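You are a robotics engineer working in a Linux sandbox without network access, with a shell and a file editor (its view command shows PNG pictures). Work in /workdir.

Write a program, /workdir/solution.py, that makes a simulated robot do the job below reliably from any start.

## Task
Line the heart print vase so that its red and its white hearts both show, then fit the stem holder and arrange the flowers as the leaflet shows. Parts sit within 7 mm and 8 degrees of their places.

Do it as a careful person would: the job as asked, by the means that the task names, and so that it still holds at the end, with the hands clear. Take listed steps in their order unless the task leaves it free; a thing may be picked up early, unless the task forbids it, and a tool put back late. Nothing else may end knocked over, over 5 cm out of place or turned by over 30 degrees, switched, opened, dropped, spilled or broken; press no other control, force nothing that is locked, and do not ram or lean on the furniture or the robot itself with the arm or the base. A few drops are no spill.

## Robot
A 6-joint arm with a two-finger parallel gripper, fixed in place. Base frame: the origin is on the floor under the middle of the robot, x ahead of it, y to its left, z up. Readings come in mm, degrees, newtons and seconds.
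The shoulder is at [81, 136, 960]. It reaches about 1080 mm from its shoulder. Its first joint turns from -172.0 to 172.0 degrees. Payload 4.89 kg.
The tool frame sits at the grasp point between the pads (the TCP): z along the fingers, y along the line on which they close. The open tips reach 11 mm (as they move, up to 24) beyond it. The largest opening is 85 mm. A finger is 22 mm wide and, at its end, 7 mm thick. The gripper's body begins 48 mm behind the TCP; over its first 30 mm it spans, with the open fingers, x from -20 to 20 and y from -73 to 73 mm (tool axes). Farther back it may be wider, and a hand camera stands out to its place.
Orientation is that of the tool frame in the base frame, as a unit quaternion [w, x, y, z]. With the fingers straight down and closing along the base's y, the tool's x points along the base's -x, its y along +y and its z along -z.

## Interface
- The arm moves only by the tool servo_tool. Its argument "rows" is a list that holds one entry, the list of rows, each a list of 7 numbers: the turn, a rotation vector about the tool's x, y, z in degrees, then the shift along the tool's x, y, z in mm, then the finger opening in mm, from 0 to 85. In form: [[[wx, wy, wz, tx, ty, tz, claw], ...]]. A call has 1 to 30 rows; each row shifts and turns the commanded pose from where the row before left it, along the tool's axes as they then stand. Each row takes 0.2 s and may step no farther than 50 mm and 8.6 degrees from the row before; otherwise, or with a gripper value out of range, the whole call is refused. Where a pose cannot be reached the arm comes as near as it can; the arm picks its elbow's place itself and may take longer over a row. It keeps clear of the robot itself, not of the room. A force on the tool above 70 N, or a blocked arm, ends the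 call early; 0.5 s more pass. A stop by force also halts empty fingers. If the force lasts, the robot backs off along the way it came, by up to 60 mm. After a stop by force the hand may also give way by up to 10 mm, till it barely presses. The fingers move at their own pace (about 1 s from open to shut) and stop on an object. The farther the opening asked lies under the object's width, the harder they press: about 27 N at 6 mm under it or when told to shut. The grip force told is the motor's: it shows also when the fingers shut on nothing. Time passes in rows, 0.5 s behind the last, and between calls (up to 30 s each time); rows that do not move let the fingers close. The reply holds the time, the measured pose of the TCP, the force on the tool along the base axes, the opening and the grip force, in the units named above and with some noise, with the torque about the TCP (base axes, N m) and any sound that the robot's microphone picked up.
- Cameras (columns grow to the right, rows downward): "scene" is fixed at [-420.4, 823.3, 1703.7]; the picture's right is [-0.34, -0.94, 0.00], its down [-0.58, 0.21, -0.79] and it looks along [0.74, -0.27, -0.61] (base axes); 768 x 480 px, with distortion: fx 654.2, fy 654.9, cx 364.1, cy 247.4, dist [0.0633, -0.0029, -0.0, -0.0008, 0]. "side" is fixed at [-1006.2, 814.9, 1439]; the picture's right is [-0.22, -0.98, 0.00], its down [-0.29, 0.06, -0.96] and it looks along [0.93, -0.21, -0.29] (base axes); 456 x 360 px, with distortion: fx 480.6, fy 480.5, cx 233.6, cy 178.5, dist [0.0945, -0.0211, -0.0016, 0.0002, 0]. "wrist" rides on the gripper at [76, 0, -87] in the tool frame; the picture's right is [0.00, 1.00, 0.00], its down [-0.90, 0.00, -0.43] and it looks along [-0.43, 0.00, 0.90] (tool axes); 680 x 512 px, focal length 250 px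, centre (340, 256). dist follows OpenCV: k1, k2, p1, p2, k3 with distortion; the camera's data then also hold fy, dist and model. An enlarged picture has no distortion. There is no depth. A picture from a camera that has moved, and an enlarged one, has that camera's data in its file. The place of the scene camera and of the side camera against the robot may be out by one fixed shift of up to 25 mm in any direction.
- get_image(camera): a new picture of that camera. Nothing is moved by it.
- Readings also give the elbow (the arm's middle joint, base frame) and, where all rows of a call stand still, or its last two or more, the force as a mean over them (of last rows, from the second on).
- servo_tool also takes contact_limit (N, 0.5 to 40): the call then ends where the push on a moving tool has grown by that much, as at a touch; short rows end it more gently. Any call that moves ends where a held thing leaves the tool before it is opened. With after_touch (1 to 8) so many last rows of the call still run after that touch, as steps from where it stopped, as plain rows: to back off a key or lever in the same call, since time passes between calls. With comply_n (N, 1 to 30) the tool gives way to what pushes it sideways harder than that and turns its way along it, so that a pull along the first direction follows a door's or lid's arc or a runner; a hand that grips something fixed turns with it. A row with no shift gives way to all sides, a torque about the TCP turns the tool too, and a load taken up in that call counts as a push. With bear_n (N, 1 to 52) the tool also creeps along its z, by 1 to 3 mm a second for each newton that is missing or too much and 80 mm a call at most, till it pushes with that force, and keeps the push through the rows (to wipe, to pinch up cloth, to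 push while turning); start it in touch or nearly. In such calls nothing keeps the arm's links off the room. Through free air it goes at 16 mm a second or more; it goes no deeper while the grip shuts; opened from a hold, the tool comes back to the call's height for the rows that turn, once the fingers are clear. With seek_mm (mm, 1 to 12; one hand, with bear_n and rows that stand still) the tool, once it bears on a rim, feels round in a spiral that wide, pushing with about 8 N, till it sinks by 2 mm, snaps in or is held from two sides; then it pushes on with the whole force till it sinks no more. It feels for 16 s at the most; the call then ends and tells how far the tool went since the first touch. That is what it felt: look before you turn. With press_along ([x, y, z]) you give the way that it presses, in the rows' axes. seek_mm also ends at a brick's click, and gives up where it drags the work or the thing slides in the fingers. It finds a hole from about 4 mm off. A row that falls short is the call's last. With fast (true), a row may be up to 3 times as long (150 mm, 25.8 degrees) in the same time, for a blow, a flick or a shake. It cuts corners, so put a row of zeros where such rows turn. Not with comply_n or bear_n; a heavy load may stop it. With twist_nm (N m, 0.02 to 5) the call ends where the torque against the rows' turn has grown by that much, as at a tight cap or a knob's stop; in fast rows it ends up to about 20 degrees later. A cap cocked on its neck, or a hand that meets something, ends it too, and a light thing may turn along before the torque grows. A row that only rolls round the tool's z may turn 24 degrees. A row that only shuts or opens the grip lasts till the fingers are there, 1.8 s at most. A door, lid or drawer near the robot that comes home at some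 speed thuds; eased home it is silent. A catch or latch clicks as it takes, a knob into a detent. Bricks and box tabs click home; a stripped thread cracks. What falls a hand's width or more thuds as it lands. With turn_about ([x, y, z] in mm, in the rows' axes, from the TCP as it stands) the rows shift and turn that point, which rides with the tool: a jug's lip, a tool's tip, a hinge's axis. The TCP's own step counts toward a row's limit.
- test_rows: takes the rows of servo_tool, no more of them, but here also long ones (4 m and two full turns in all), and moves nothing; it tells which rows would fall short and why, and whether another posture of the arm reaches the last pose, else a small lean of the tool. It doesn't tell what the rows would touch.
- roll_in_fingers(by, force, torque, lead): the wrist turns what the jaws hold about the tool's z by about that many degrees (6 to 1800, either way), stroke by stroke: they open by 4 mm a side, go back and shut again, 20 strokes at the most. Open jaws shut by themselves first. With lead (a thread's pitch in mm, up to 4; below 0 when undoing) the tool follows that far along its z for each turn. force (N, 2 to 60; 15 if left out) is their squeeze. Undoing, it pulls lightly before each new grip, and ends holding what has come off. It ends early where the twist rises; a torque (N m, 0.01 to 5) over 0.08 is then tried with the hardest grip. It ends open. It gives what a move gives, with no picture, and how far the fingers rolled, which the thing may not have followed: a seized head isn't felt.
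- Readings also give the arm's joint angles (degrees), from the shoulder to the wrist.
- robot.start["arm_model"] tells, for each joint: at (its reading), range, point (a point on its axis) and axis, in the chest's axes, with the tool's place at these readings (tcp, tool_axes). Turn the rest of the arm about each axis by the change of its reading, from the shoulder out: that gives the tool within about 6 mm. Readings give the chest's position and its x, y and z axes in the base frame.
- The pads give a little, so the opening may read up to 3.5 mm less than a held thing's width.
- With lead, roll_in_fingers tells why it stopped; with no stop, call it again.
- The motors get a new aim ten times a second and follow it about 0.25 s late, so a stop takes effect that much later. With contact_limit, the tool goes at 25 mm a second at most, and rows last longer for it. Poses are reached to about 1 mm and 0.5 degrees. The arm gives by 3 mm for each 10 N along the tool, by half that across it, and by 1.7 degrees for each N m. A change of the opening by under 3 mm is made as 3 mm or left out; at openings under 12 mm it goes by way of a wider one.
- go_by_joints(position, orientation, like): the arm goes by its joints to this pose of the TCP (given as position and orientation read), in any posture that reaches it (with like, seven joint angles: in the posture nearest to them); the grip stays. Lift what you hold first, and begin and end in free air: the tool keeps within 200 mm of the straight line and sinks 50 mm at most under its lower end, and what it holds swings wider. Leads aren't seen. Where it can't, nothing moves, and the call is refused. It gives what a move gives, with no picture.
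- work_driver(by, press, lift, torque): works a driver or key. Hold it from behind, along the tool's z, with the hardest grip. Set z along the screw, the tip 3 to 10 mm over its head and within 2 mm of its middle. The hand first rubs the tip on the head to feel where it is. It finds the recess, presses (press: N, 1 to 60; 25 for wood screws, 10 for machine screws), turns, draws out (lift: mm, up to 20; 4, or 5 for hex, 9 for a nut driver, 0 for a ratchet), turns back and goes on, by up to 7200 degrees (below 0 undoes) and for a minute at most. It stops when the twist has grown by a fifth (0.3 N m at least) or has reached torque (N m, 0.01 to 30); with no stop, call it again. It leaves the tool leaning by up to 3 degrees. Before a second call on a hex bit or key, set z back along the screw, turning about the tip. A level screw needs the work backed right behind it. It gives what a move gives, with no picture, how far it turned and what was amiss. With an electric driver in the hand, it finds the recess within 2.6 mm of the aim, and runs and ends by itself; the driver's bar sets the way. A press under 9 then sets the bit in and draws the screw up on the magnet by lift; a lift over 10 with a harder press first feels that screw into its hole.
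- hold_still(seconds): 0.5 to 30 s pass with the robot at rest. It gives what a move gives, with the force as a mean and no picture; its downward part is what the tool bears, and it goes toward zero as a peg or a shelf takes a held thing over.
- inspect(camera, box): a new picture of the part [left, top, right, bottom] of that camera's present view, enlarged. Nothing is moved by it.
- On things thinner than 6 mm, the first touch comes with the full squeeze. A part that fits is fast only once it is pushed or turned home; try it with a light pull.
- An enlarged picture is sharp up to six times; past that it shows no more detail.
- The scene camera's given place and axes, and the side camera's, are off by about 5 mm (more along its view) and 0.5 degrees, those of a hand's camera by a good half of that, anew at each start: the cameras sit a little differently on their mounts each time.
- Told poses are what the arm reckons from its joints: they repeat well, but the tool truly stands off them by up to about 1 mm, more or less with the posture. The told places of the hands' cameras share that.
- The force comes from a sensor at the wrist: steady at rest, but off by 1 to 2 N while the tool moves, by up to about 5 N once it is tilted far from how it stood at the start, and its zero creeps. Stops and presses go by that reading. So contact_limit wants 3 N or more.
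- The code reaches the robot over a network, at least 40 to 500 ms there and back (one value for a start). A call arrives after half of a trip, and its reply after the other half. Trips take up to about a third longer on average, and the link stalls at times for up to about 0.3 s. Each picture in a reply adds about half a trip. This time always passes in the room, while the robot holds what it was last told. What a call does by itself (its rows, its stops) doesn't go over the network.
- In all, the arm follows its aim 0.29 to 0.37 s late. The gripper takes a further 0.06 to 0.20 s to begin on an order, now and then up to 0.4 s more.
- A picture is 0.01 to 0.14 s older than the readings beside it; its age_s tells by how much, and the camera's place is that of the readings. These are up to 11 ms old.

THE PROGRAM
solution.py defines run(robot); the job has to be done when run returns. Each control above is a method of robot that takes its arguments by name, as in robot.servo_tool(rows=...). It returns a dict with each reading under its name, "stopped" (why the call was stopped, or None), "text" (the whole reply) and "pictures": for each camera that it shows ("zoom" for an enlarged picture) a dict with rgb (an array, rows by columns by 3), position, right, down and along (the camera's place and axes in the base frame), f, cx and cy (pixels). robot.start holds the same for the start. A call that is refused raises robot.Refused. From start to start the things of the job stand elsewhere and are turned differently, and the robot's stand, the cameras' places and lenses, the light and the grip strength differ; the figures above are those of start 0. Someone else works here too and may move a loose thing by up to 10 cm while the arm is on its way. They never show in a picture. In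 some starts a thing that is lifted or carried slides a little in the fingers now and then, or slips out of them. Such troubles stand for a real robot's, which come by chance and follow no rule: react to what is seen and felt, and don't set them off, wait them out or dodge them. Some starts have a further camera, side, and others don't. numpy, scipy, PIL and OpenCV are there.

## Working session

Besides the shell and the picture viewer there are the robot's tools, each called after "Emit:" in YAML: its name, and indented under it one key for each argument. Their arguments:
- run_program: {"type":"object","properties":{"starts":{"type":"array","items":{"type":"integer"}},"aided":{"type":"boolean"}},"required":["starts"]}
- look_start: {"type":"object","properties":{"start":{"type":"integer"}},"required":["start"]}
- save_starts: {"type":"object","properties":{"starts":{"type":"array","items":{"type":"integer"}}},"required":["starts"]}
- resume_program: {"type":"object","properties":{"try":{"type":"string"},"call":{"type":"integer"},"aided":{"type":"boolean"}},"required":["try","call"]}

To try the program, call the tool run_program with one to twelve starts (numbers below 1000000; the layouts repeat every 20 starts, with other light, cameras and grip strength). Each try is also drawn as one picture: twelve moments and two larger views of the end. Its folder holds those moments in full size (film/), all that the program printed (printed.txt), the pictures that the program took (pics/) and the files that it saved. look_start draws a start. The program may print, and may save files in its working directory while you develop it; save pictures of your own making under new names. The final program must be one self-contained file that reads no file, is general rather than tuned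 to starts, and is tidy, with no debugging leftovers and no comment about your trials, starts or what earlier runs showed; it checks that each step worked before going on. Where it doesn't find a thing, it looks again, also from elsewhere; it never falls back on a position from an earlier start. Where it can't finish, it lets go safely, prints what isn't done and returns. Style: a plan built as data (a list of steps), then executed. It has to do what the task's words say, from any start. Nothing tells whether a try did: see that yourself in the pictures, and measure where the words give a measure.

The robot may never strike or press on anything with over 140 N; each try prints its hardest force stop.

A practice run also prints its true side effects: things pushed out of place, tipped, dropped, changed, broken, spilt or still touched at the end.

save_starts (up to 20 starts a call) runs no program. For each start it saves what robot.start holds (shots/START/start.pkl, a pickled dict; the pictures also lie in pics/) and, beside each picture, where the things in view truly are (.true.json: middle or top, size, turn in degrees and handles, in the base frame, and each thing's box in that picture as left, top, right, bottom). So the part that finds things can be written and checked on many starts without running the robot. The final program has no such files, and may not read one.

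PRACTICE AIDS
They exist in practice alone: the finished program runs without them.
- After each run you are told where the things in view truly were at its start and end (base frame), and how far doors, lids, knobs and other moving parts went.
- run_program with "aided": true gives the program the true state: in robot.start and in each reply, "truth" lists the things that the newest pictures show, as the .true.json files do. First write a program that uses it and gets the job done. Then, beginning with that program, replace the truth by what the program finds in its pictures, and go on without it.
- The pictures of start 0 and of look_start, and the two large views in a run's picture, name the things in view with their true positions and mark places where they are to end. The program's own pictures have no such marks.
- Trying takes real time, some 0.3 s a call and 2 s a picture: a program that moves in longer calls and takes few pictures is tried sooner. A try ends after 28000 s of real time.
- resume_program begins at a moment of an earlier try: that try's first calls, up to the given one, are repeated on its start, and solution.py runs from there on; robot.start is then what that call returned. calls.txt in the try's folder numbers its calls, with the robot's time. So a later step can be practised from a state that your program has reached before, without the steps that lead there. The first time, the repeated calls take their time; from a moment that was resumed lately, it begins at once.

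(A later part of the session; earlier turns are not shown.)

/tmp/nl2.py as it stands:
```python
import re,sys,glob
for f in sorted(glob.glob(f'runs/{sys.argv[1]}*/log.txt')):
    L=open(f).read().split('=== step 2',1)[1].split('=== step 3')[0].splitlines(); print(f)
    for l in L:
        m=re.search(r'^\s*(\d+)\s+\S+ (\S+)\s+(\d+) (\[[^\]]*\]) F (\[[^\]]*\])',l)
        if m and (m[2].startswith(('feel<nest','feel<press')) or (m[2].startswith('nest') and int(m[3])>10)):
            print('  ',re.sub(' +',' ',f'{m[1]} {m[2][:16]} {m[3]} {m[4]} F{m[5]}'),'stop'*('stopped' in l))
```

```bash
cd /workdir && python3 /tmp/nl2.py 066 | head -70
```

```text
runs/066_start130/log.txt
   52 feel<nest<fit_ho 10 [478.7 682.3 949.7] F[-0.9 0.3 0.7] 
   56 feel<nest<press_ 7 [477.9 682.2 943.8] F[ 0.8 0.2 11.4] 
   58 nest<press_home< 17 [477.7 682.3 942.8] F[-1.1 0.1 10.8] 
   63 feel<nest<press_ 7 [478.3 681.9 943.2] F[-0.4 -0.6 10.4] 
   65 nest<press_home< 17 [478.7 682.3 942.8] F[-0.3 0.7 9.6] 
   71 feel<nest<press_ 7 [477.9 681.2 942.9] F[-1.7 0.4 10.9] 
   75 feel<nest<press_ 7 [478.5 680.7 943.8] F[-0.9 0.8 13.7] 
   77 nest<press_home< 17 [478.8 680.3 939.3] F[0.6 0.8 4.7] 
   78 feel<press_home< 6 [478.8 680.4 939.1] F[-0.2 0.1 2.7] stop
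runs/066_start141/log.txt
   53 feel<nest<fit_ho 10 [530.2 685.2 950. ] F[ 0. -0.3 -0.2] 
   58 feel<nest<press_ 7 [530.7 684.6 945.4] F[-2.7 -1.2 11.3] 
   60 nest<press_home< 17 [531. 684.3 944.4] F[-1.3 -0.5 9.4] 
   64 feel<nest<press_ 7 [530.7 682.7 944.6] F[-0.8 -0.4 10.2] 
   66 nest<press_home< 17 [530.3 682.6 944.1] F[-0.6 -0.3 10.1] 
   69 feel<nest<press_ 7 [530.3 683.5 944.2] F[-2. -1.7 8.4] 
   71 nest<press_home< 17 [530.6 683. 943.9] F[-0.6 -0.3 8.4] 
   74 feel<nest<press_ 7 [530.2 684.7 944.3] F[-0.6 -1.2 8.1] 
   76 nest<press_home< 17 [530.5 684.8 943.8] F[0.8 1.9 8.2] 
   79 feel<nest<press_ 7 [529.8 684.4 943.8] F[-0.4 -0.9 9.7] 
   83 feel<nest<press_ 7 [529.7 684.4 943.5] F[-1.2 -0.8 10.4] 
   85 nest<press_home< 17 [529.5 684.4 943.2] F[-1. 0.1 9.7] 
   88 feel<nest<press_ 7 [531.1 683.4 943.4] F[-1. -0.5 12. ] 
   90 nest<press_home< 17 [531.4 683.5 943.2] F[-1. -0.3 10.1] 
   94 feel<nest<press_ 7 [529.3 683. 943.7] F[ 0.1 0.2 12.6] 
   96 nest<press_home< 17 [527.8 683.9 943.1] F[-1.7 2.9 10.5] 
   101 feel<nest<press_ 7 [528.8 682.9 943.4] F[-0.7 -0.1 10.9] 
   103 nest<press_home< 17 [528.3 683.4 943.2] F[-0.9 0.3 10.3] 
   107 feel<nest<press_ 7 [529.6 684.3 942.9] F[-2. -1.5 10.2] 
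   113 feel<nest<press_ 7 [528.9 683.4 943.1] F[-1.5 -1.3 10.5] 
   115 nest<press_home< 17 [530.1 683.1 942.9] F[-0.8 -1.2 9.9] 
   120 feel<nest<press_ 7 [528.6 682.7 942.9] F[-1.7 -0.3 9.9] 
   124 feel<nest<press_ 7 [529.5 682.3 943.4] F[-0.7 0.4 11.5] 
   126 nest<press_home< 17 [530.1 681.4 942.4] F[ 0.5 -1. 7.9] 
   128 feel<nest<press_ 7 [529.1 681.7 942.7] F[-1.2 -1.3 9.6] 
   130 nest<press_home< 17 [530.4 680.9 942.4] F[-0.3 -1. 7.4] 
   133 feel<nest<press_ 7 [529.3 681.1 942.4] F[-1.3 -0.8 9.9] 
   135 nest<press_home< 17 [529.5 681.1 942.1] F[0.4 0.6 9.7] 
   140 feel<nest<press_ 7 [528.7 681.3 942.4] F[-0.9 -1. 10.2] 
   145 feel<nest<press_ 7 [527.4 682.3 943.8] F[-0.1 -0.4 11.5] 
   147 nest<press_home< 17 [527.3 682.5 938.8] F[-0.3 0.2 4.1] 
   148 feel<press_home< 6 [527.1 682.4 938.8] F[-0.6 2. 17.5] 
runs/066_start144/log.txt
   53 feel<nest<fit_ho 10 [475.3 658.5 948.8] F[-0.6 -0.9 -1. ] 
   56 feel<nest<press_ 7 [475.4 657.5 939.9] F[-0.1 0.1 3.9] 
   58 feel<press_home< 6 [475.3 657.4 939.7] F[-1.9 -1.8 16.8] 
runs/066_start145/log.txt
   58 feel<nest<fit_ho 10 [528.5 643.6 949.5] F[-1.5 0.8 -0.3] 
   61 feel<nest<press_ 7 [528.8 645. 942.6] F[-2.5 -0.9 6.4] 
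   63 nest<press_home< 17 [528.8 644.2 942. ] F[-1.3 -0.4 4.9] 
   66 feel<nest<press_ 7 [528.3 644.3 943.1] F[-0.9 0. 8.5] 
   70 feel<nest<press_ 7 [528.9 643.9 942.9] F[-1.6 2.2 7. ] 
   76 feel<nest<press_ 7 [530.6 643.9 944.4] F[-3. -1. 11.9] 
   78 nest<press_home< 17 [530.7 642.8 941.4] F[-2.2 -0.1 5. ] 
   79 feel<press_home< 6 [530.5 642.8 941.4] F[-1.5 0.7 1.2] stop
   87 feel<nest<press_ 7 [528.9 644.7 943.3] F[-2.6 -2.1 11.2] 
   89 nest<press_home< 17 [528.6 645.3 941.3] F[-2. 0.1 7.6] 
   95 feel<nest<press_ 7 [528.3 643.9 943.6] F[-1.9 0.9 11. ] 
   97 nest<press_home< 17 [527.8 644.2 941.3] F[-1.5 1.4 8.1] 
   100 feel<nest<press_ 7 [528.6 644.9 942.4] F[-1.8 -1.6 9.9] 
   104 feel<nest<press_ 7 [528.4 643.8 941.3] F[-2.6 -0.8 9.3] 
   109 feel<nest<press_ 7 [528.6 643.2 942.9] F[-2.2 2. 8.5] 
   114 feel<nest<press_ 7 [527. 642.9 942.9] F[-1.3 0. 11.7] 
   118 feel<nest<press_ 7 [528.3 642.2 943.5] F[-3.1 0.7 12.5] 
   120 nest<press_home< 17 [527.9 642. 941.6] F[-1.4 0.5 8.9] 
   123 feel<nest<press_ 7 [528.9 642. 941.6] F[-3.4 0. 7.3] 
   125 nest<press_home< 17 [529.4 641.6 941.4] F[-3.6 -0.7 6.9] 
   128 feel<nest<press_ 7 [529.6 642.6 942.1] F[-2.7 -0.6 8.8] 
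   133 feel<nest<press_ 7 [528.8 642.2 943.2] F[-1.8 -0.8 10.4] 
```

```bash
cd /workdir && ls && wc -l src/* && cat build.sh && diff -r dev/src_057 src
```

```text
build.sh
dev
pics
resume.sh
runs
shots
solution.py
src
start0
v
  110 src/a_base.py
  187 src/b_view.py
  132 src/c_parts.py
  239 src/d_stems.py
  272 src/e_arm.py
  894 src/f_job.py
 1834 total
#!/bin/bash
# build.sh [dev]: joins the sources into solution.py
cd /workdir
python3 - "$@" <<'P'
import glob,sys
s='\n\n\n'.join(open(f).read().strip('\n') for f in sorted(glob.glob('src/*.py')))+'\n'
for extra in sys.argv[1:]: s+=open(f'dev/{extra}.py').read()
compile(s,'solution.py','exec'); open('solution.py','w').write(s); print(len(s.splitlines()),'lines')
P
diff -r dev/src_057/f_job.py src/f_job.py
371,372c371,372
<         for swing in (0, -5, 5, -11, 11):
<             start = pose[0], turn(swing * self.arm.pose[1][:, 1]) @ pose[1]
---
>         for slide, swing in itertools.product((0, 7, -7, 13), (0, -5, 5, -11, 11)):
>             start = pose[0] - slide * UP, turn(swing * self.arm.pose[1][:, 1]) @ pose[1]
376c376
<             if quality > 0.8:
---
>             if quality > (0.7 if slide else 0.8):
394c394,399
<             rim, clearness = lip_centre(self.see_held_part(rim + circle(VASE_RADIUS + 12)), rim)
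---
>             try:
>                 view = self.see_held_part(rim + circle(VASE_RADIUS + 12))
>             except Trouble:
>                 self.put_back()     # to be gripped afresh
>                 raise
>             rim, clearness = lip_centre(view, rim)
401c406
<     def nest(self, pose, drop, sink, play, force):
---
>     def nest(self, pose, drop, sink, play, force, twist=0):
405a411
>         Where it sticks without tilting, it is turned to and fro by `twist`.
409a416,418
>         def foot_offset():
>             return placed(self.held_pose(), -drop * UP) - placed(pose, -drop * UP)
> 
412a422
>             enough = -sink * (0.72 - count / 200)       # half way down it may still catch
415c425
<             self.arm.feel(-(sink + 7) * UP, force * (1 + count / 20), 2)
---
>             stopped = self.arm.feel(-(sink + 7) * UP, force * (1 + count / 20), 2)
416a427
>             lean = self.held_pose()[1][:, 2]
418c429
<             if not slid and self.held is self.holder:
---
>             if self.held is self.holder and not slid:
420,421c431,438
<             offset = placed(self.held_pose(), -drop * UP) - placed(pose, -drop * UP)
<             if offset[2] < -sink * (0.72 - count / 200):    # half way down it may still catch
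---
>                 if angle_between(lean, UP) > 1.2:       # its high side rests on the edge
>                     chance *= 0.15 + ramp((spots - foot_offset()) @ heading(bearing(lean)), 0, play)
>                 elif twist and foot_offset()[2] > enough:
>                     position, axes = self.held_pose()
>                     self.arm.move(*(self.tool_for((position, turn(share * twist * UP) @ axes))
>                                     for share in np.sin(np.linspace(0, 2 * np.pi, 17))))
>             offset = foot_offset()
>             if offset[2] <= enough:
423c440
<             self.arm.shift((5 - offset[2]) * UP)
---
>             self.arm.shift((5 - offset[2] if stopped else sink + 7) * UP)
482c499
<                       FLANGE_THICK, SHOULDER_THICK, 0.8, 8)
---
>                       FLANGE_THICK, SHOULDER_THICK, 0.8, 18, twist=14)
```

```bash
cd /workdir && cat src/f_job.py
```

```text
# ---------------------------------------------------------------- the job

@dataclass(eq=False)
class Part:
    """The vase, the liner or the holder: how to find it, and where it was last seen."""
    name: str
    edges: object
    guesses: object
    shape: np.ndarray
    heights: list       # that its origin has on whatever it may stand on, the likeliest first
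    pose: tuple = None


@dataclass(eq=False)
class Stem:
    kind: Kind
    pose: tuple
    source: int         # the number of its hole in the block
    state: str = "waiting"  # or "taken", "lost", "lying", "planted"
    neck: float = 0.0   # the neck's shift that the camera shows at a fresh grip
    misses: int = 0


@dataclass
class Hole:
    mouth: np.ndarray
    axis: np.ndarray
    depth: float

    @classmethod
    def of(cls, holder, angle):
        """The hole at an angle from the heart's long axis; None for the middle one."""
        if angle is None:
            return cls(placed(holder, KNOB_HEIGHT * UP), holder[1][:, 2], MIDDLE_DEPTH)
        lean = np.radians(HOLE_LEAN)
        return cls(placed(holder, HOLE_RING * heading(angle)),
                   holder[1] @ (np.sin(lean) * heading(angle) + np.cos(lean) * UP), HOLE_DEPTH)

    def stem_pose(self, across, height=None):
        """A stem's pose with its tip so far above the mouth, or else fully home."""
        height = -self.depth if height is None else height
        return self.mouth + height * self.axis, frame(self.axis, across)

    def rest_pose(self, across):
        """The pose of a stem that is home and leans outwards as far as the hole lets it."""
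        axis = unit(self.axis + 0.11 * self.axis * [1, 1, 0])
        return self.mouth - self.depth * axis, frame(axis, across)


def grasp_pose(stem, kind, azimuth, lean):
    axes = leaning(azimuth, lean, stem[1][:, 2])
    return placed(stem, (kind.length - kind.hold) * UP) - 12 * axes[:, 2], axes


def is_on_vase(holder):
    return abs(holder[0][2] - SEAT) < 12


def is_flush(holder):
    """Whether the flange is as high all round as when it lies on the vase's rim."""
    return np.abs(placed(holder, circle(FLANGE_RADIUS))[:, 2] - SEAT).max() < 3


def around(centre, radius):
    return centre + radius * np.vstack([LEVEL, -LEVEL])


def sweep(poses, by, count=4):
    """All positions and axes that the poses pass while they shift by a vector."""
    shares = np.linspace(0, 1, count)[:, None]
    return (np.concatenate([position + shares * by for position, _ in poses]),
            np.repeat([axes for _, axes in poses], count, 0))


class Job:
    def __init__(self, robot):
        self.arm = Arm(robot)
        # A picture that shows nothing of what is sought can make the sums on it fail, too.
        self.faults = Trouble, robot.Refused, ValueError, LookupError, cv2.error
        grounds = TABLE + BOARD_HEIGHT, TABLE
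        seats = SEAT, SEAT + SHOULDER_THICK
        self.vase = Part("vase", vase_edges, vase_guesses, tube_balls(VASE_RADIUS, VASE_HEIGHT),
                         [TABLE + VASE_HEIGHT])
        self.liner = Part("pink liner", liner_edges, partial(rim_guesses, radius=LINER_RADIUS),
                          tube_balls(LINER_RADIUS, LINER_HEIGHT),
                          [z + LINER_HEIGHT for z in grounds])
        self.holder = Part("stem holder", holder_edges, holder_guesses, holder_balls(),
                           [*(z + HOLDER_DEPTH for z in grounds), *seats])
        self.spare_liners, self.stems, self.block = [], [], None
        self.held, self.in_hand = None, None
        self.sure = False   # whether the held stem's pose in the hand has just been confirmed

    def those(self, state):
        return [stem for stem in self.stems if stem.state == state]

    # ---- moving about

    def obstacles(self, without=None):
        things = [t for t in (self.vase, self.liner, self.holder, *self.stems)
                  if t.pose is not None and t not in (without, self.held)]
        return np.vstack([NO_BALLS, *(balls_at(t.pose, self.shape(t)) for t in things),
                          *(balls_at(pose, self.liner.shape) for pose in self.spare_liners)])

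    @staticmethod
    def shape(thing):
        return stem_balls(thing.kind) if isinstance(thing, Stem) else thing.shape

    def held_pose(self):
        return compose(self.arm.pose, self.in_hand)

    def tool_for(self, pose):
        """The tool's pose that gives the held thing this pose."""
        return compose(pose, invert(self.in_hand))

    def hold(self, thing, pose):
        """Notes that the fingers hold a thing, and where it is."""
        self.held, self.in_hand = thing, compose(invert(self.arm.pose), pose)

    def load(self):
        return balls_at(self.in_hand, self.shape(self.held)) if self.held else NO_BALLS

    def travel(self, goal, opening=None):
        """Goes to a pose by a clear way; empty fingers take the given opening."""
        opening = None if self.held else opening
        if opening is not None and abs(opening - self.arm.opening) > 1:
            if room(*sweep([self.arm.pose], 0, 1), opening, self.obstacles())[0] > 5:
                self.arm.opening = opening
        self.arm.move(*self.arm.route(goal, self.obstacles(), self.load()))
        if opening is not None and abs(opening - self.arm.gap) > 2:
            self.arm.grip(opening)

    def view(self, target, radius, side=0.0, tilt=20.0, distance=270.0):
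        """Goes where the camera has a target in sight, as near to the wish as can be, and looks."""
        back, aside = (70, 0.6) if self.held else (0, 0)
        for more, less, farther in itertools.product((0, 10, 20, 30), (1, 0.5, 0), (0, 60)):
            pose = self.arm.viewpoint(target, bearing(target) + side * less, tilt + more,
                                      distance + back + farther, aside)
            if (self.arm.spare_reach(*pose) > 12
                    and room(*sweep([pose], 0, 1), 85, self.obstacles(), self.load())[0] > 20):
                self.travel(pose, 85)
                return self.arm.look(around(target, radius))
        raise NoWay("there is no place to look from")

    def overview(self, attempt=0):
        """Wide pictures from high above the table; each attempt looks from other places."""
        aside, out = ((0, 660), (-12, 620), (12, 580))[attempt % 3]
        views, middle = [], TABLE_BEARING + aside
        for azimuth in middle + np.array([-18, 0, 18]):
            self.travel((out * heading(azimuth) + (TABLE + 400) * UP, leaning(azimuth, 15)), 85)
            views.append(self.arm.look(around(800 * heading(azimuth) + (TABLE + 60) * UP, 290)))
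        return Grid(830 * heading(middle), 450, 2.0), views

    # ---- finding things

    def is_pink(self, views, pose):
        points = placed(pose, np.vstack([circle(18, z, 8) for z in (-20, -50, -80)]))
        shares = [likeness(v.sample(v.project(points)), "pink")[v.inside(v.project(points))]
                  for v in views]
        return np.append(np.concatenate(shares), 0).mean() > 0.5

    def looks_right(self, part, views, pose):
        if part is self.vase:
            return max(heart_print(v, pose[0][None])[0] for v in views) > 0.07
        return part is not self.liner or self.is_pink(views, pose)

    def spot(self, part, grid, views, heights):
        """Takes the likeliest place of a part in wide pictures as its own, if there is one."""
        guesses = [next((guess for guess in part.guesses(grid, views, z, count=8)
                         if self.looks_right(part, views, guess)), None) for z in heights]
        guesses = [guess for guess in guesses if guess is not None]
        if len(guesses) > 1:
            slack = (3, 3, 0.5, 0.1, 0.1, 3)
            guesses.sort(key=lambda guess: -fit(views, part.edges, guess, slack)[1])
        if guesses:
            self.place(part, self.like_before(part, guesses[0]))

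    def liners(self, grid, views):
        """The liners that stand on the board."""
        return [pose for pose in self.liner.guesses(grid, views, self.liner.heights[0], count=8)
                if fit(views, liner_edges, pose, (4, 4, 4, 0.1, 0.1, 0.1))[1] > 0.55]

    def like_before(self, part, pose):
        """The holder's holes repeat every 45 degrees; this keeps each hole's name."""
        if part is self.holder and part.pose is not None:
            steps = np.round(turn_of(part.pose[1] @ pose[1].T)[2] / 45)
            return pose[0], pose[1] @ turn(45 * steps * UP)
        return pose

    def place(self, part, pose):
        """Notes where a part is; a holder on the vase shows where all of the arrangement is."""
        if part is self.holder and is_on_vase(pose):
            for stem in self.those("planted"):
                stem.pose = compose(pose, compose(invert(part.pose), stem.pose))
            gone = (pose[0] - self.vase.pose[0]) * [1, 1, 0]
            if np.linalg.norm(gone) > 4:
                for thing in (self.vase, self.liner):
                    thing.pose = shifted(thing.pose, gone)
        part.pose = pose

    def refit(self, part, view, heights=None):
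        """Measures a part in a close picture, and tells whether it was there."""
        slack = (3, 3, 0.5, 0.1, 0.1, 3 if part is self.holder else 0.01)
        grid, views, fits = Grid(part.pose[0], 80 if part is self.vase else 45, 0.8), [view], []
        for z in heights or part.heights[:1]:
            start = np.append(part.pose[0][:2], z), part.pose[1]
            for guess in [start] + part.guesses(grid, views, z, count=1):
                guess = self.like_before(part, guess)
                pose, quality = fit(views, part.edges, guess, slack, (2, 1.2, 0.8))
                fits.append((pose, quality - 0.05 * (z != part.heights[0])))
        pose, quality = max(fits, key=lambda found: found[1])
        if part is self.holder:
            if quality < 0.75:      # it may not be level
                tilted = [fit(views, part.edges, start, np.full(6, 3), (4, 3, 2, 1.2, 0.8))
                          for start in (part.pose, pose)]
                cocked, better = max(tilted, key=lambda found: found[1])
                if better > quality + 0.15:
                    pose, quality = cocked, better
            quality += 0.05 * (dark_holes(view, pose) - 7)
        if quality < 0.45 or not self.looks_right(part, views, pose):
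            return False
        part.heights.sort(key=lambda height: abs(height - pose[0][2]))
        self.place(part, pose)
        return True

    def find(self, part):
        """Measures a part from close by, and searches for it if it isn't where it was."""
        below, radius = (0, 70) if part is self.holder else (30, 110)
        known = [(thing, thing.pose) for thing in (self.vase, self.liner, self.holder, *self.stems)]
        for attempt in range(4):
            if attempt:
                self.spot(part, *self.overview(attempt - 1), part.heights)
            with contextlib.suppress(NoWay):
                if self.refit(part, self.view(part.pose[0] - below * UP, radius), part.heights):
                    return
            for thing, pose in known:       # a false lead is forgotten
                thing.pose = pose
        raise Trouble(f"the {part.name} was not found")

    def find_stems(self):
        """Measures the block of stems from two sides, and searches for it if need be."""
        known = {stem.source: stem.kind for stem in self.those("waiting")}
        yaws = bearing(self.block[1][:, 0]) + np.array(sorted(range(-45, 46), key=abs))
        guess = self.block
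        for attempt in range(4):
            if attempt:
                guess = find_block(*self.overview(attempt - 1), known, yaws)[0]
            middle = guess[0] + 110 * UP
            views = [self.view(middle, 190, side, 30, 330) for side in (-12, 33)]
            pose, kinds, scores = find_block(Grid(middle, 240, 1.5), views, known, yaws)
            if min(scores.values()) > 0.1 and np.mean(list(scores.values())) > 0.35:
                self.place_stems(pose, kinds)
                return
        raise Trouble("the stems were not found in their block")

    def stands(self, kind, pose, sunk):
        """Looks from four sides whether a stem stands at a pose, so deep in a hole."""
        middle = placed(pose, (sunk + kind.length) / 2 * UP)
        views = [self.view(middle, 110, side, tilt, 280)
                 for side, tilt in ((-35, 30), (0, 20), (35, 30), (0, 45))]
        if kind is HEART:
            return np.median([fit_heart(view, pose, (0, -4, 4))[1] for view in views]) > 0.7
        return presence(views, pose, kind, sunk) > 0.4

    def find_lost(self, stem, hole):
        """Searches for a stem that has left the fingers: in its new or old hole, or lying flat."""
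        middle = np.append(stem.pose[0][:2], TABLE + 60)
        stem.pose = hole.rest_pose(self.holder.pose[1][:, 0])   # the arm keeps clear of this place
        for state, pose, sunk in (("planted", stem.pose, hole.depth),
                                  ("waiting", self.in_block(stem), BLOCK_HEIGHT - BLOCK_FLOOR)):
            if self.stands(stem.kind, pose, sunk):
                stem.state, stem.pose = state, pose
                return
        grid = Grid(middle, 330, 2.0)
        views = [self.view(middle, 230, side, tilt, 380)
                 for side, tilt in ((-35, 15), (0, 0), (35, 15), (0, 35))]
        for attempt in range(3):
            if attempt:
                grid, views = self.overview(attempt - 1)
            poses = [find_lying(grid, views, stem.kind, z) for z in (TABLE, TABLE + BLOCK_HEIGHT)]
            if np.linalg.norm(placed(poses[1], stem.kind.length / 2 * UP) - self.block[0]) > 200:
                poses.pop()     # it can't lie that high beside the block
            scores = [presence(views, pose, stem.kind, 0) for pose in poses]
            if max(scores) > 0.58:
                stem.state, stem.pose = "lying", poses[np.argmax(scores)]
                return
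        raise Trouble(f"the {stem.kind.name} that fell was not found")

    def in_block(self, stem):
        return placed(self.block, BLOCK_HOLES[stem.source]), self.block[1]

    def place_stems(self, block, kinds):
        self.block = block
        if not self.stems:
            self.stems = [Stem(kind, None, hole) for hole, kind in kinds.items()]
        for stem in self.those("waiting"):
            stem.pose = self.in_block(stem)

    def survey(self):
        """Finds the kit, and the camera's mounting error from four views of the holder."""
        for attempt in range(4):
            grid, views = self.overview(attempt)
            for part in (self.vase, self.liner, self.holder):
                self.spot(part, grid, views, part.heights[:1])
            if any(part.pose is None for part in (self.vase, self.liner, self.holder)):
                continue
            self.stems = []
            self.place_stems(*find_block(grid, views)[:2])
            self.spare_liners = [pose for pose in self.liners(grid, views)
                                 if not self.is_pink(views, pose)]
< truncated lines 310-581 >
...y=lambda pair: min(pair[0][0], pair[1][0], 14))[1]

    def see_standing(self, stem):
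        """Measures a stem that stands upright in its hole, and tells whether it is there."""
        kind, sunk = stem.kind, BLOCK_HEIGHT - BLOCK_FLOOR
        top = placed(stem.pose, kind.length * UP)
        if kind is HEART:
            view = self.arm.look(around(top - 20 * UP, 45))
            rises = (0,) if stem.state == "waiting" else (0, -4, 4)
            pose, quality = fit_heart(view, stem.pose, rises)
            if quality > 0.7:
                stem.pose = pose
            return quality > 0.7
        foot = placed(stem.pose, sunk * UP)
        view = self.arm.look(np.vstack([around(foot, 25), around(top - 20 * UP, 20)]))
        end, head, seen = trace(view, stem.pose, kind, sunk, 7)
        found = ray_to_plane(view, end, foot, UP)
        ahead = unit((found - view.eye) * [1, 1, 0])
        found += 2.3 * ahead
        if (seen < 0.7 or np.linalg.norm(found - foot) > 8
                or head_colour(view, stem.pose, kind) != kind.colour):
            return False
        axes = frame(head + ahead * ((found - foot) @ ahead) - found, stem.pose[1][:, 0])
        stem.pose = found - sunk * axes[:, 2], axes
        return True

    def see_neck(self, pose, kind):
        view = self.arm.look(around(placed(pose, kind.neck * UP), 28))
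        return neck_shift(view, pose[0], pose[1][:, 2], kind)

    def grip_stem(self, stem, azimuth, lean):
        """Shuts the fingers on the head that is between them, and tells whether they hold it."""
        self.arm.settle(grasp_pose(stem.pose, stem.kind, azimuth, lean))
        self.arm.grip(stem.kind.squeeze)
        if self.arm.gap > stem.kind.squeeze + 2:
            self.hold(stem, stem.pose)
            stem.neck = self.see_neck(stem.pose, stem.kind)
        return self.held is stem

    def take_lying(self, stem, hole):
        """Takes a fallen stem by its head, if the hand has room there."""
        kind = stem.kind
        leeway, azimuth, lean = self.best_grasp(stem, hole)
        if leeway < 0:
            return
        above = shifted(grasp_pose(stem.pose, kind, azimuth, lean), 70 * UP)
        self.travel(above, 2 * kind.head + 10)
        self.arm.settle(above)
        stem.state = "lost"
        if self.arm.feel(-70 * UP, 3, 3):
            self.arm.shift(2.5 * UP)
        self.arm.grip(kind.squeeze)
        if not self.arm.squeezing:
            raise Trouble(f"the fallen {kind.name} is not between the fingers")
        stem.state, self.sure = "taken", False
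        self.hold(stem, stem.pose)
        self.arm.shift(70 * UP, step=8)

    def take_stem(self, kind, hole):
        """Takes a fallen stem, or else the nearest in the block, with a grasp to suit its hole."""
        for stem in self.those("lying"):
            self.take_lying(stem, hole)
        if self.held:
            return
        if not any(stem.kind is kind for stem in self.those("waiting")):
            raise Trouble(f"the fallen {kind.name} lies where the hand has no room")
        opening = 2 * kind.head + 14
        for attempt in range(4):
            if attempt or kind is HEART:
                self.find_stems()
            stem = min((s for s in self.those("waiting") if s.kind is kind),
                       key=lambda s: np.linalg.norm(s.pose[0]))
            _, azimuth, lean = self.best_grasp(stem, hole)
            self.travel(shifted(grasp_pose(stem.pose, kind, azimuth, lean), 45 * UP), opening)
            if not self.see_standing(stem):
                continue
            if kind is HEART:
                _, azimuth, lean = self.ways_out(stem, lean)[0]
            self.arm.settle(shifted(grasp_pose(stem.pose, kind, azimuth, lean), 45 * UP))
            if self.arm.feel(-45 * UP, 4, 5) or not (kind is HEART or self.see_standing(stem)):
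                self.arm.shift(45 * UP)
                continue
            if self.grip_stem(stem, azimuth, lean):
                stem.state = "taken"
                self.arm.shift(52 * stem.pose[1][:, 2], step=8)
                self.sure = kind is not HEART and self.see_tip(7, 4)
                return
            self.arm.grip(opening)
            self.arm.shift(45 * UP)
        raise Trouble(f"no {kind.name} could be taken")

    def tip_seen(self, view, swing):
        """The held stem's pose as a picture shows it, and the share of it that is seen."""
        kind, pose = self.held.kind, self.held_pose()
        end, head, seen = trace(view, pose, kind, 0, swing)
        end += 1.3 * frame(end - view.eye, pose[1][:, 2])[:, 0]
        tip = ray_to_sphere(view, end, head, kind.length - kind.hold)
        for _ in range(2):
            axis = unit(head - tip)
            head = head + axis * (neck_shift(view, tip, axis, kind) - self.held.neck)
            tip = ray_to_sphere(view, end, head, kind.length - kind.hold)
        return (tip, frame(head - tip, pose[1][:, 0])), seen

    def see_tip(self, swing, allowed):
        """Measures the held stem, and tells whether it was about where it was thought to be."""
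        pose = self.held_pose()
        neck = placed(pose, (self.held.kind.neck + 10) * UP)
        view = self.arm.look(np.vstack([around(pose[0], 1.7 * swing), neck]))
        found, seen = self.tip_seen(view, swing)
        if seen > 0.8:
            self.hold(self.held, found)
        return seen > 0.8 and np.linalg.norm(found[0] - pose[0]) < allowed

    def see_held_stem(self, axes):
        """Measures the held stem beside the vase, where nothing hides it, till two looks agree."""
        out = heading(bearing(self.holder.pose[0]))
        for ahead, side, swing in ((115, 60, 12), (115, 60, 35), (130, 35, 12), (115, 80, 12),
                                   (150, 60, 35), (150, 35, 12), (150, 10, 35), (150, 60, 12)):
            tip = self.holder.pose[0] - ahead * out + side * np.cross(UP, out) + 25 * UP
            pose = tip - axes @ self.in_hand[0], axes
            if room(*sweep([pose], 0, 1), self.arm.gap, self.obstacles(), self.load())[0] > 10:
                self.travel(pose)
                if self.see_tip(swing, 3):
                    return
        raise Trouble(f"the {self.held.kind.name} is not seen in the fingers")

    def over_hole(self, angle, azimuth, lean, height):
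        """The tool's pose that has the held stem in line with its hole."""
        hole = Hole.of(self.holder.pose, angle)
        across = self.holder.pose[1][:, 0]
        if self.held.kind is HEART:
            held = leaning(azimuth, lean) @ self.in_hand[1][:, 0]
            across = across * np.sign(across @ held)
        else:
            across = leaning(azimuth, lean, hole.axis) @ self.in_hand[1][:, 0]
        search = 2.2 * heading(137.0 * self.held.misses) * (self.held.misses > 2)
        return self.tool_for(shifted(hole.stem_pose(across, height), search))

    def aim(self, angle, azimuth, lean):
        """Brings the held stem's tip just over its hole."""
        kind, doubted = self.held.kind, None
        for _ in range(5):
            if not self.sure:
                self.see_held_stem(leaning(azimuth, lean))
            self.sure = False
            self.travel(self.over_hole(angle, azimuth, lean, 14))
            pose = self.held_pose()
            flange = placed(self.holder.pose, circle(FLANGE_RADIUS + 4, 0, 8))
            view = self.arm.look(np.vstack([flange, placed(pose, (kind.neck + 10) * UP)]))
            if not self.refit(self.holder, view):
                self.arm.shift(40 * pose[1][:, 2])
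                self.find(self.holder)
                continue
            found, seen = self.tip_seen(view, 8) if kind is not HEART else (pose, 0)
            confirmed = doubted is not None and np.linalg.norm(doubted - self.in_hand[0]) < 2
            if seen > 0.8 and 2.5 < np.linalg.norm(found[0] - pose[0]) < 16 and not confirmed:
                doubted = self.in_hand[0]
                continue
            self.arm.settle(self.over_hole(angle, azimuth, lean, 5), self.in_hand[0])
            return
        raise Trouble(f"the {kind.name} could not be brought over its hole")

    def push_in(self, hole):
        """Lowers the held stem till it meets something, and gives its tip's depth in the hole."""
        def depth():
            return (hole.mouth - self.held_pose()[0]) @ hole.axis

        stem = self.held
        if self.arm.feel((depth() - ENGAGED) * hole.axis, 3, 2):
            return depth()
        for force in (3, 6, 9):
            self.arm.feel((depth() - hole.depth - 10) * hole.axis, force, 3)
            if force > 3 or abs(depth() - hole.depth) > 3:
                slide = self.see_neck(self.held_pose(), stem.kind) - stem.neck
                self.hold(stem, shifted(self.held_pose(), slide * hole.axis))
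            if not ENGAGED < depth() < hole.depth - 3:
                break
        return depth()

    def insert(self, angle):
        """Brings the held stem home in its hole and lets go of it."""
        stem, kind = self.held, self.held.kind
        for _ in range(6):
            hole = Hole.of(self.holder.pose, angle)
            _, azimuth, lean = self.ways_in(kind, hole, self.holder.pose, self.obstacles(),
                                            [angle_between(-self.in_hand[1][:, 2], UP)])[0]
            self.aim(angle, azimuth, lean)
            hole = Hole.of(self.holder.pose, angle)
            depth = self.push_in(hole)
            if ENGAGED + 1 < depth < hole.depth + 7:
                stem.state = "lost"     # till it has been seen in its hole
                self.let_go(2 * kind.head + 10, 45 * hole.axis)
                stem.pose = hole.rest_pose(self.holder.pose[1][:, 0])
                return
            stem.misses += 1
            if stem.misses > 1 and abs(depth) < 8:      # the touch shows where the tip is
                stem.neck -= depth
            self.arm.shift((depth + 14) * hole.axis, step=10)
        raise Trouble(f"the {kind.name} does not go into its hole")

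    def plant(self, kind, angle):
        hole = Hole.of(self.holder.pose, angle)
        for stem in self.those("lost"):
            self.find_lost(stem, hole)
            if stem.state == "planted":
                return
        if not self.held:
            self.take_stem(kind, hole)
        stem = self.held
        self.insert(angle)
        if not self.is_planted(stem):
            raise Trouble(f"the {kind.name} is not seen in its hole")
        stem.state = "planted"

    def is_planted(self, stem):
        """Looks whether a stem stands in its hole; a red head is proof enough by itself."""
        kind = stem.kind
        if kind is HEART:
            return self.see_standing(stem)
        view = self.arm.look(np.vstack([around(placed(stem.pose, (kind.length - 20) * UP), 30),
                                        around(placed(stem.pose, HOLE_DEPTH * UP), 20)]))
        return (head_colour(view, stem.pose, kind) == kind.colour
                and (kind.colour == "red" or trace(view, stem.pose, kind, HOLE_DEPTH, 4)[2] > 0.7))

    def square_heart(self):
        """Turns the heart in its hole till it lies along the line of two opposite holes."""
        heart = next(stem for stem in self.stems if stem.kind is HEART)
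        wanted, lean, opening = bearing(self.holder.pose[1][:, 0]), 31, 2 * HEART.head + 10
        for _ in range(4):
            heart.state = "planted"
            azimuth = wanted + 90 + wrap(bearing(heart.pose[1][:, 0]) - wanted, 180)
            self.travel(shifted(grasp_pose(heart.pose, HEART, azimuth, lean), 45 * UP), opening)
            if not self.see_standing(heart):
                raise Trouble("the heart is not seen in the holder")
            error = wrap(bearing(heart.pose[1][:, 0]) - wanted, 180)
            if abs(error) < 3:
                return
            azimuth = wanted + 90 + error
            self.arm.settle(shifted(grasp_pose(heart.pose, HEART, azimuth, lean), 45 * UP))
            self.arm.feel(-45 * UP, 4, 5)
            if not self.grip_stem(heart, azimuth, lean):
                raise Trouble("the heart could not be taken")
            self.arm.move(self.tool_for((heart.pose[0], heart.pose[1] @ turn(-error * UP))))
            self.let_go(opening, 45 * UP)
        raise Trouble("the heart stays askew")

    def stand_clear(self):
        self.view(self.holder.pose[0] + 80 * UP, 140, 0, 35, 380)

    # ---- when something goes wrong

    def recover(self):
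        """Finds out whether the fingers still hold their load, and backs off."""
        self.arm.grip(self.arm.opening)
        if self.held and not self.arm.squeezing:
            if isinstance(self.held, Stem):
                self.held.state, self.held.pose = "lost", self.held_pose()
            self.held = None
        if not self.held:
            self.arm.grip(self.arm.opening + 20)
        self.arm.feel(40 * UP, 6, 5)

    def put_back(self):
        """Sets a held thing down where it was taken from; a stem feels for its hole."""
        if not self.held:
            return
        home = self.held.pose
        for aside in (0 * UP, *circle(2.5, 0, 6), *circle(5, 0, 10)):
            self.travel(self.tool_for(shifted(home, aside + 50 * UP)))
            self.arm.feel(-56 * UP)
            if self.held_pose()[0][2] < home[0][2] + 15:
                break
            self.arm.shift(15 * UP)
        self.let_go(self.arm.gap + 14, 60 * UP)


# ---------------------------------------------------------------- the plan

# The leaflet's view from above: angles run anticlockwise from the heart's long axis.
ARRANGEMENT = [(HEART, None), (WHITE_BUD, 45), (WHITE_BUD, 225), (PINK_BUD, 135), (PINK_BUD, 315),
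               (ROSE, 90), (ROSE, 0), (ROSE, 180), (ROSE, 270)]

PLAN = [("find the kit", Job.survey, ()),
        ("line the vase with the pink liner", Job.line_vase, ()),
        ("fit the stem holder", Job.fit_holder, ()),
        ("put the heart pick in the middle hole", Job.plant, ARRANGEMENT[0]),
        ("square the heart with the holes", Job.square_heart, ()),
        *((f"put a {kind.name} in the hole at {angle} degrees", Job.plant, (kind, angle))
          for kind, angle in ARRANGEMENT[1:]),
        ("take the hand clear", Job.stand_clear, ())]


def carry_out(job, name, action, arguments):
    """Tries one step up to six times, and tells whether it worked."""
    for _ in range(6):
        try:
            action(job, *arguments)
            return True
        except job.faults as trouble:
            print(f"Trying to {name}: {trouble}.")
        with contextlib.suppress(*job.faults):
            job.recover()
    return False


def run(robot):
    job = Job(robot)
    for number, step in enumerate(PLAN):
        if not carry_out(job, *step):
            with contextlib.suppress(*job.faults):
                job.put_back()
            print("Not done:", "; ".join(name for name, _, _ in PLAN[number:]))
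            return
    print("All done.")
```

```bash
cd /workdir && sed -n 305,585p src/f_job.py
```

```text
                continue
            self.stems = []
            self.place_stems(*find_block(grid, views)[:2])
            self.spare_liners = [pose for pose in self.liners(grid, views)
                                 if not self.is_pink(views, pose)]
            close = [self.view(self.holder.pose[0], 70, *place)
                     for place in ((-50, 15, 290), (0, 5, 260), (45, 20, 300), (-15, 38, 270))]
            mount, pose, error = calibrate(close, self.holder.pose)
            if error < 0.3:
                self.arm.mount, self.holder.pose = mount, pose
                self.name_holes()
                return
        raise Trouble("the kit was not found")

    def name_holes(self):
        """Lets the holder's y axis point along the board, away from the robot."""
        position, axes = self.holder.pose
        away = bearing(self.liner.pose[0] - position)
        steps = np.round(wrap(away - bearing(axes[:, 1])) / 45)
        self.holder.pose = position, axes @ turn(45 * steps * UP)

    # ---- liner and holder

    def pick(self, part, below, opening, squeeze, width):
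        """Grips a part from above, with the finger tips so far below its origin."""
        def grasp(azimuth):
            axes = leaning(azimuth, 25)
            return part.pose[0] - below * UP - finger_reach(width) * axes[:, 2], axes

        def worth(azimuth):
            way = sweep([grasp(azimuth)], 50 * UP)
            return (min(room(*way, opening, obstacles).min(), self.arm.spare_reach(*way).min(), 25)
                    - 0.05 * abs(azimuth - out + 10))

        def check(allowed):
            before = part.pose[0]
            view = self.arm.look(placed(part.pose, part.shape[:, :3] * 1.3))
            if not self.refit(part, view) or np.linalg.norm(part.pose[0] - before) > allowed:
                raise Trouble(f"the {part.name} is not where it was")

        out, obstacles = bearing(part.pose[0]), self.obstacles(without=part)
        azimuth = max(out + np.arange(-60, 61, 10), key=worth)
        self.travel(shifted(grasp(azimuth), 45 * UP), opening)
        check(15)
        self.arm.settle(shifted(grasp(azimuth), 45 * UP))
        if self.arm.feel(-45 * UP, 4, 5):
            raise Trouble("something is in the fingers' way")
        check(3.5)
        self.arm.settle(grasp(azimuth))
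        self.arm.grip(squeeze)
        if abs(self.arm.gap - width) > 2.5:
            raise Trouble(f"the {part.name} is not between the fingers")
        if part is self.liner:
            part.pose = part.pose[0], frame(UP, self.arm.pose[1][:, 0])
        self.hold(part, part.pose)

    def see_held_part(self, beside=np.zeros((0, 3))):
        """Measures how the liner or the holder sits in the fingers, and gives the picture."""
        part, pose = self.held, self.held_pose()
        view = self.arm.look(np.vstack([placed(pose, part.shape[:, :3] * 1.35), beside]))
        edges, plain, slack = part.edges, view, np.ones(6)
        if part is self.liner:
            pose = pose[0], frame(pose[1][:, 2], self.arm.pose[1][:, 0])
            edges, plain = partial(liner_edges, width=self.arm.gap), view.only("pink")
            slack[5] = 0.02
        fits = [fit([view], edges, pose, slack, (1.3, 0.9, 0.7))]
        for slide, swing in itertools.product((0, 7, -7, 13), (0, -5, 5, -11, 11)):
            start = pose[0] - slide * UP, turn(swing * self.arm.pose[1][:, 1]) @ pose[1]
            start = fit([plain], edges, start, 4.5 * slack, (8, 6, 4, 2.5, 1.5))[0]
            fits.append(fit([view], edges, start, slack, (1.3, 0.9, 0.7)))
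            best, quality = max(fits, key=lambda found: found[1])
            if quality > (0.7 if slide else 0.8):
                break
        if quality < 0.55:
            raise Trouble(f"the {part.name} is not seen in the fingers")
        self.hold(part, best)
        return view

    def let_go(self, opening, away):
        self.held.pose = self.held_pose()
        self.held = None
        self.arm.grip(opening)
        self.arm.shift(away, step=15)

    def over_vase(self, height, axes):
        """Brings the held part so high over the vase's rim, and measures both in one picture."""
        for _ in range(3):
            rim = self.vase.pose[0]
            self.travel(self.tool_for((rim + height * UP, axes)))
            try:
                view = self.see_held_part(rim + circle(VASE_RADIUS + 12))
            except Trouble:
                self.put_back()     # to be gripped afresh
                raise
            rim, clearness = lip_centre(view, rim)
            if clearness > 0.17:
                self.vase.pose = rim, LEVEL
                return rim
            self.find(self.vase)
        raise Trouble("the vase is not seen under the hand")

    def nest(self, pose, drop, sink, play, force, twist=0):
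        """Lowers a round foot, `drop` below the held part's origin, by `sink` into an opening.

        At `pose` the foot is level with the opening, and in its middle as far as can be
        seen. It is set down at one spot after another, the likeliest first, till it sinks.
        Where it sticks without tilting, it is turned to and fro by `twist`.
        """
        def hits(offset):
            return np.exp(-(np.linalg.norm((spots - offset)[..., :2], axis=-1) / play) ** 4)

        def foot_offset():
            return placed(self.held_pose(), -drop * UP) - placed(pose, -drop * UP)

        spots = Grid(np.zeros(2), 6, 0.3).points.reshape(-1, 3)
        chance, spot = (4 + (spots ** 2).sum(1)) ** -3, np.zeros(3)
        for count in range(30):
            enough = -sink * (0.72 - count / 200)       # half way down it may still catch
            before, foot = self.in_hand, placed(self.in_hand, -drop * UP)
            self.arm.settle(self.tool_for(shifted(pose, spot + 5 * UP)), foot)
            stopped = self.arm.feel(-(sink + 7) * UP, force * (1 + count / 20), 2)
            self.see_held_part()
            lean = self.held_pose()[1][:, 2]
            slid = np.linalg.norm(placed(self.in_hand, -drop * UP) - foot) > play + 0.7
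            if self.held is self.holder and not slid:
                self.in_hand = before   # its firm grip is steadier than the pictures
                if angle_between(lean, UP) > 1.2:       # its high side rests on the edge
                    chance *= 0.15 + ramp((spots - foot_offset()) @ heading(bearing(lean)), 0, play)
                elif twist and foot_offset()[2] > enough:
                    position, axes = self.held_pose()
                    self.arm.move(*(self.tool_for((position, turn(share * twist * UP) @ axes))
                                    for share in np.sin(np.linspace(0, 2 * np.pi, 17))))
            offset = foot_offset()
            if offset[2] <= enough:
                return
            self.arm.shift((5 - offset[2] if stopped else sink + 7) * UP)
            if not slid:
                chance *= 1 - 0.8 * hits(offset)
                spot = spots[np.argmax(hits(spots[:, None]) @ chance)]
        self.arm.shift(45 * UP, step=10)
        raise Trouble(f"the {self.held.name} does not go in")

    def is_lined(self):
        """Looks whether the liner stands in the vase, and measures it if so."""
        self.find(self.vase)
        seat = np.append(self.vase.pose[0][:2], TABLE + VASE_FLOOR + LINER_HEIGHT), LEVEL
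        view = self.arm.look(around(seat[0] - 40 * UP, 90))
        pose, quality = fit([view.only("pink")], liner_outline, seat, (2, 2, 0.5, 0.3, 0.3, 0.01))
        if quality > 0.53:
            self.liner.pose = pose
        return quality > 0.53

    def is_seated(self):
        """Looks whether the holder sits flush on the vase."""
        self.find(self.holder)
        return is_flush(self.holder.pose)

    def line_vase(self):
        if not self.held:
            if self.is_lined():
                return
            self.find(self.liner)
            self.pick(self.liner, 14, 85, 69, 71)
            self.arm.shift(50 * UP, step=10)
        axes = turn((bearing(self.vase.pose[0]) + 180) * UP)
        rim = self.over_vase(LINER_HEIGHT + 25, axes)
        near_side = 0.7 * axes[:, 0]    # a touch swings the liner's foot away from the robot
        self.nest((rim + near_side + LINER_HEIGHT * UP, axes), LINER_HEIGHT, 14, 1.4, 3)
        tips = placed(self.arm.pose, finger_reach(self.arm.gap) * UP)
        self.arm.feel((rim[2] + 7 - tips[2]) * UP, 4, 5)
        self.let_go(85, 50 * UP)
        if not self.is_lined():
            raise Trouble("the liner is not seen in the vase")

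    def fit_holder(self):
        if not self.held:
            if self.is_seated():
                return
            self.pick(self.holder, 12 - KNOB_HEIGHT, 45, 14, 2 * KNOB_RADIUS)
            if is_on_vase(self.holder.pose):
                self.press_home(self.vase.pose[0], frame(UP, self.holder.pose[1][:, 0]))
                return
            self.arm.shift(50 * UP, step=10)
        off_centre = (self.liner.pose[0] - self.vase.pose[0]) * [1, 1, 0]
        axes = self.best_turn(self.vase.pose[0] + FLANGE_THICK * UP)
        rim = self.over_vase(FLANGE_THICK + 55, axes)
        liner_top = rim + off_centre / 2 + (VASE_FLOOR + LINER_HEIGHT - VASE_HEIGHT) * UP
        self.nest((liner_top + HOLDER_DEPTH * UP, axes), HOLDER_DEPTH, 11, 1.5, 4)
        self.press_home(rim, axes)

    def press_home(self, rim, axes):
        """Eases the held holder's shoulder into the vase's mouth, presses it down and lets go."""
        for _ in range(5):
            self.nest((rim + (FLANGE_THICK + SHOULDER_THICK) * UP, axes),
                      FLANGE_THICK, SHOULDER_THICK, 0.8, 18, twist=14)
            self.arm.feel(-8 * UP, 14, 1.5)
            self.see_held_part()
            if is_flush(self.held_pose()):
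                break
            lean = self.held_pose()[1][:, 2]
            if angle_between(lean, UP) > 1.5:       # its high side rests on the lip
                rim = rim + 0.8 * heading(bearing(lean))
            self.arm.shift(8 * UP)
            self.see_held_part()
        else:
            self.arm.shift(40 * UP, step=10)
            raise Trouble("the holder does not go home")
        self.let_go(45, 45 * UP)
        self.holder.heights.sort(key=lambda height: abs(height - SEAT))
        if not self.is_seated():
            raise Trouble("the holder is not flush with the vase")

    def best_turn(self, position):
        """The holder's axes on the vase: as square to the robot as leaves room for the hand."""
        best, most = None, -np.inf
        for yaw in bearing(position) - 90 + np.array([0, 10, 20, -10, 30]):
            holder = position, turn(yaw * UP)
            obstacles, least = balls_at(holder, self.holder.shape), 9.0
            for kind, angle in ARRANGEMENT:
                hole = Hole.of(holder, angle)
                least = min(least, self.ways_in(kind, hole, holder, obstacles)[0][0])
                planted = balls_at(hole.stem_pose(holder[1][:, 0]), stem_balls(kind))
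                obstacles = np.vstack([obstacles, planted])
            if least > most + 1:
                best, most = holder[1], least
        return best

    # ---- stems

    def rank_grasps(self, kind, stem, azimuths, leans, lift, obstacles, sight):
        """Ways to hold a stem and move it by `lift`, as (leeway, azimuth, lean), best first.

        With `sight`, the camera has to see the stem's tip once it has risen by so much.
        """
        choices = list(itertools.product(azimuths, leans))
        poses = [grasp_pose(stem, kind, azimuth, lean) for azimuth, lean in choices]
        way, opening = sweep(poses, lift), 2 * kind.head + 10
        leeway = np.min([room(*way, opening, obstacles), 2 * self.arm.spare_reach(*way),
                         lowest(*way, opening) - stem[0][2] + 14], 0)
        leeway = leeway.reshape(len(choices), -1).min(1)
        if sight:
            tip = placed(stem, sight * UP)
            eyes = np.array([self.arm.eye_pose(shifted(pose, tip - stem[0]))[0] for pose in poses])
            rays, others = unit(eyes - tip), obstacles[obstacles[:, 2] > tip[2] + 8]
            off = np.linalg.norm(np.cross(others[:, None, :3] - tip, rays), axis=-1) - others[:, 3:]
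            leeway = np.minimum(leeway, off.min(0, initial=100) + 10)
        out = bearing(stem[0])
        return sorted(((gap, *choice) for gap, choice in zip(leeway, choices)), reverse=True,
                      key=lambda c: min(c[0], 20) - 0.1 * abs(c[2] - 33) - 0.02 * abs(c[1] - out))

    def ways_in(self, kind, hole, holder, obstacles, leans=range(25, 56, 6)):
        across = holder[1][:, 0]
        azimuths = ([bearing(across) + 90] if kind is HEART
                    else bearing(hole.mouth) + np.arange(-100, 101, 10))
        lift, sight = (hole.depth + 18) * hole.axis, 0 if kind is HEART else hole.depth + 8
        return self.rank_grasps(kind, hole.stem_pose(across), azimuths, leans, lift,
                                obstacles, sight)

    def ways_out(self, stem, lean):
        out, obstacles, sight = bearing(stem.pose[0]), self.obstacles(without=stem), 45
        if stem.state == "lying":
            along = bearing(stem.pose[1][:, 2])
            azimuths = [along] if stem.kind is HEART else [along, along - 20, along + 20]
            obstacles, sight = np.vstack([obstacles, balls_at(self.block, block_balls())]), 0
        elif stem.kind is HEART:
            azimuths = [out + wrap(bearing(stem.pose[1][:, 1]) - out, 180)]
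        else:
            azimuths = out + np.arange(-60, 61, 10)
        return self.rank_grasps(stem.kind, stem.pose, azimuths, [lean], 50 * UP, obstacles, sight)

    def best_grasp(self, stem, hole):
        """The way to hold a stem that leaves most room, both where it is and at its hole."""
        pairs = {}
        for way in self.ways_in(stem.kind, hole, self.holder.pose, self.obstacles()):
            if way[2] not in pairs:
                pairs[way[2]] = way, self.ways_out(stem, way[2])[0]
        return max(pairs.values(), key=lambda pair: min(pair[0][0], pair[1][0], 14))[1]

    def see_standing(self, stem):
        """Measures a stem that stands upright in its hole, and tells whether it is there."""
        kind, sunk = stem.kind, BLOCK_HEIGHT - BLOCK_FLOOR
```

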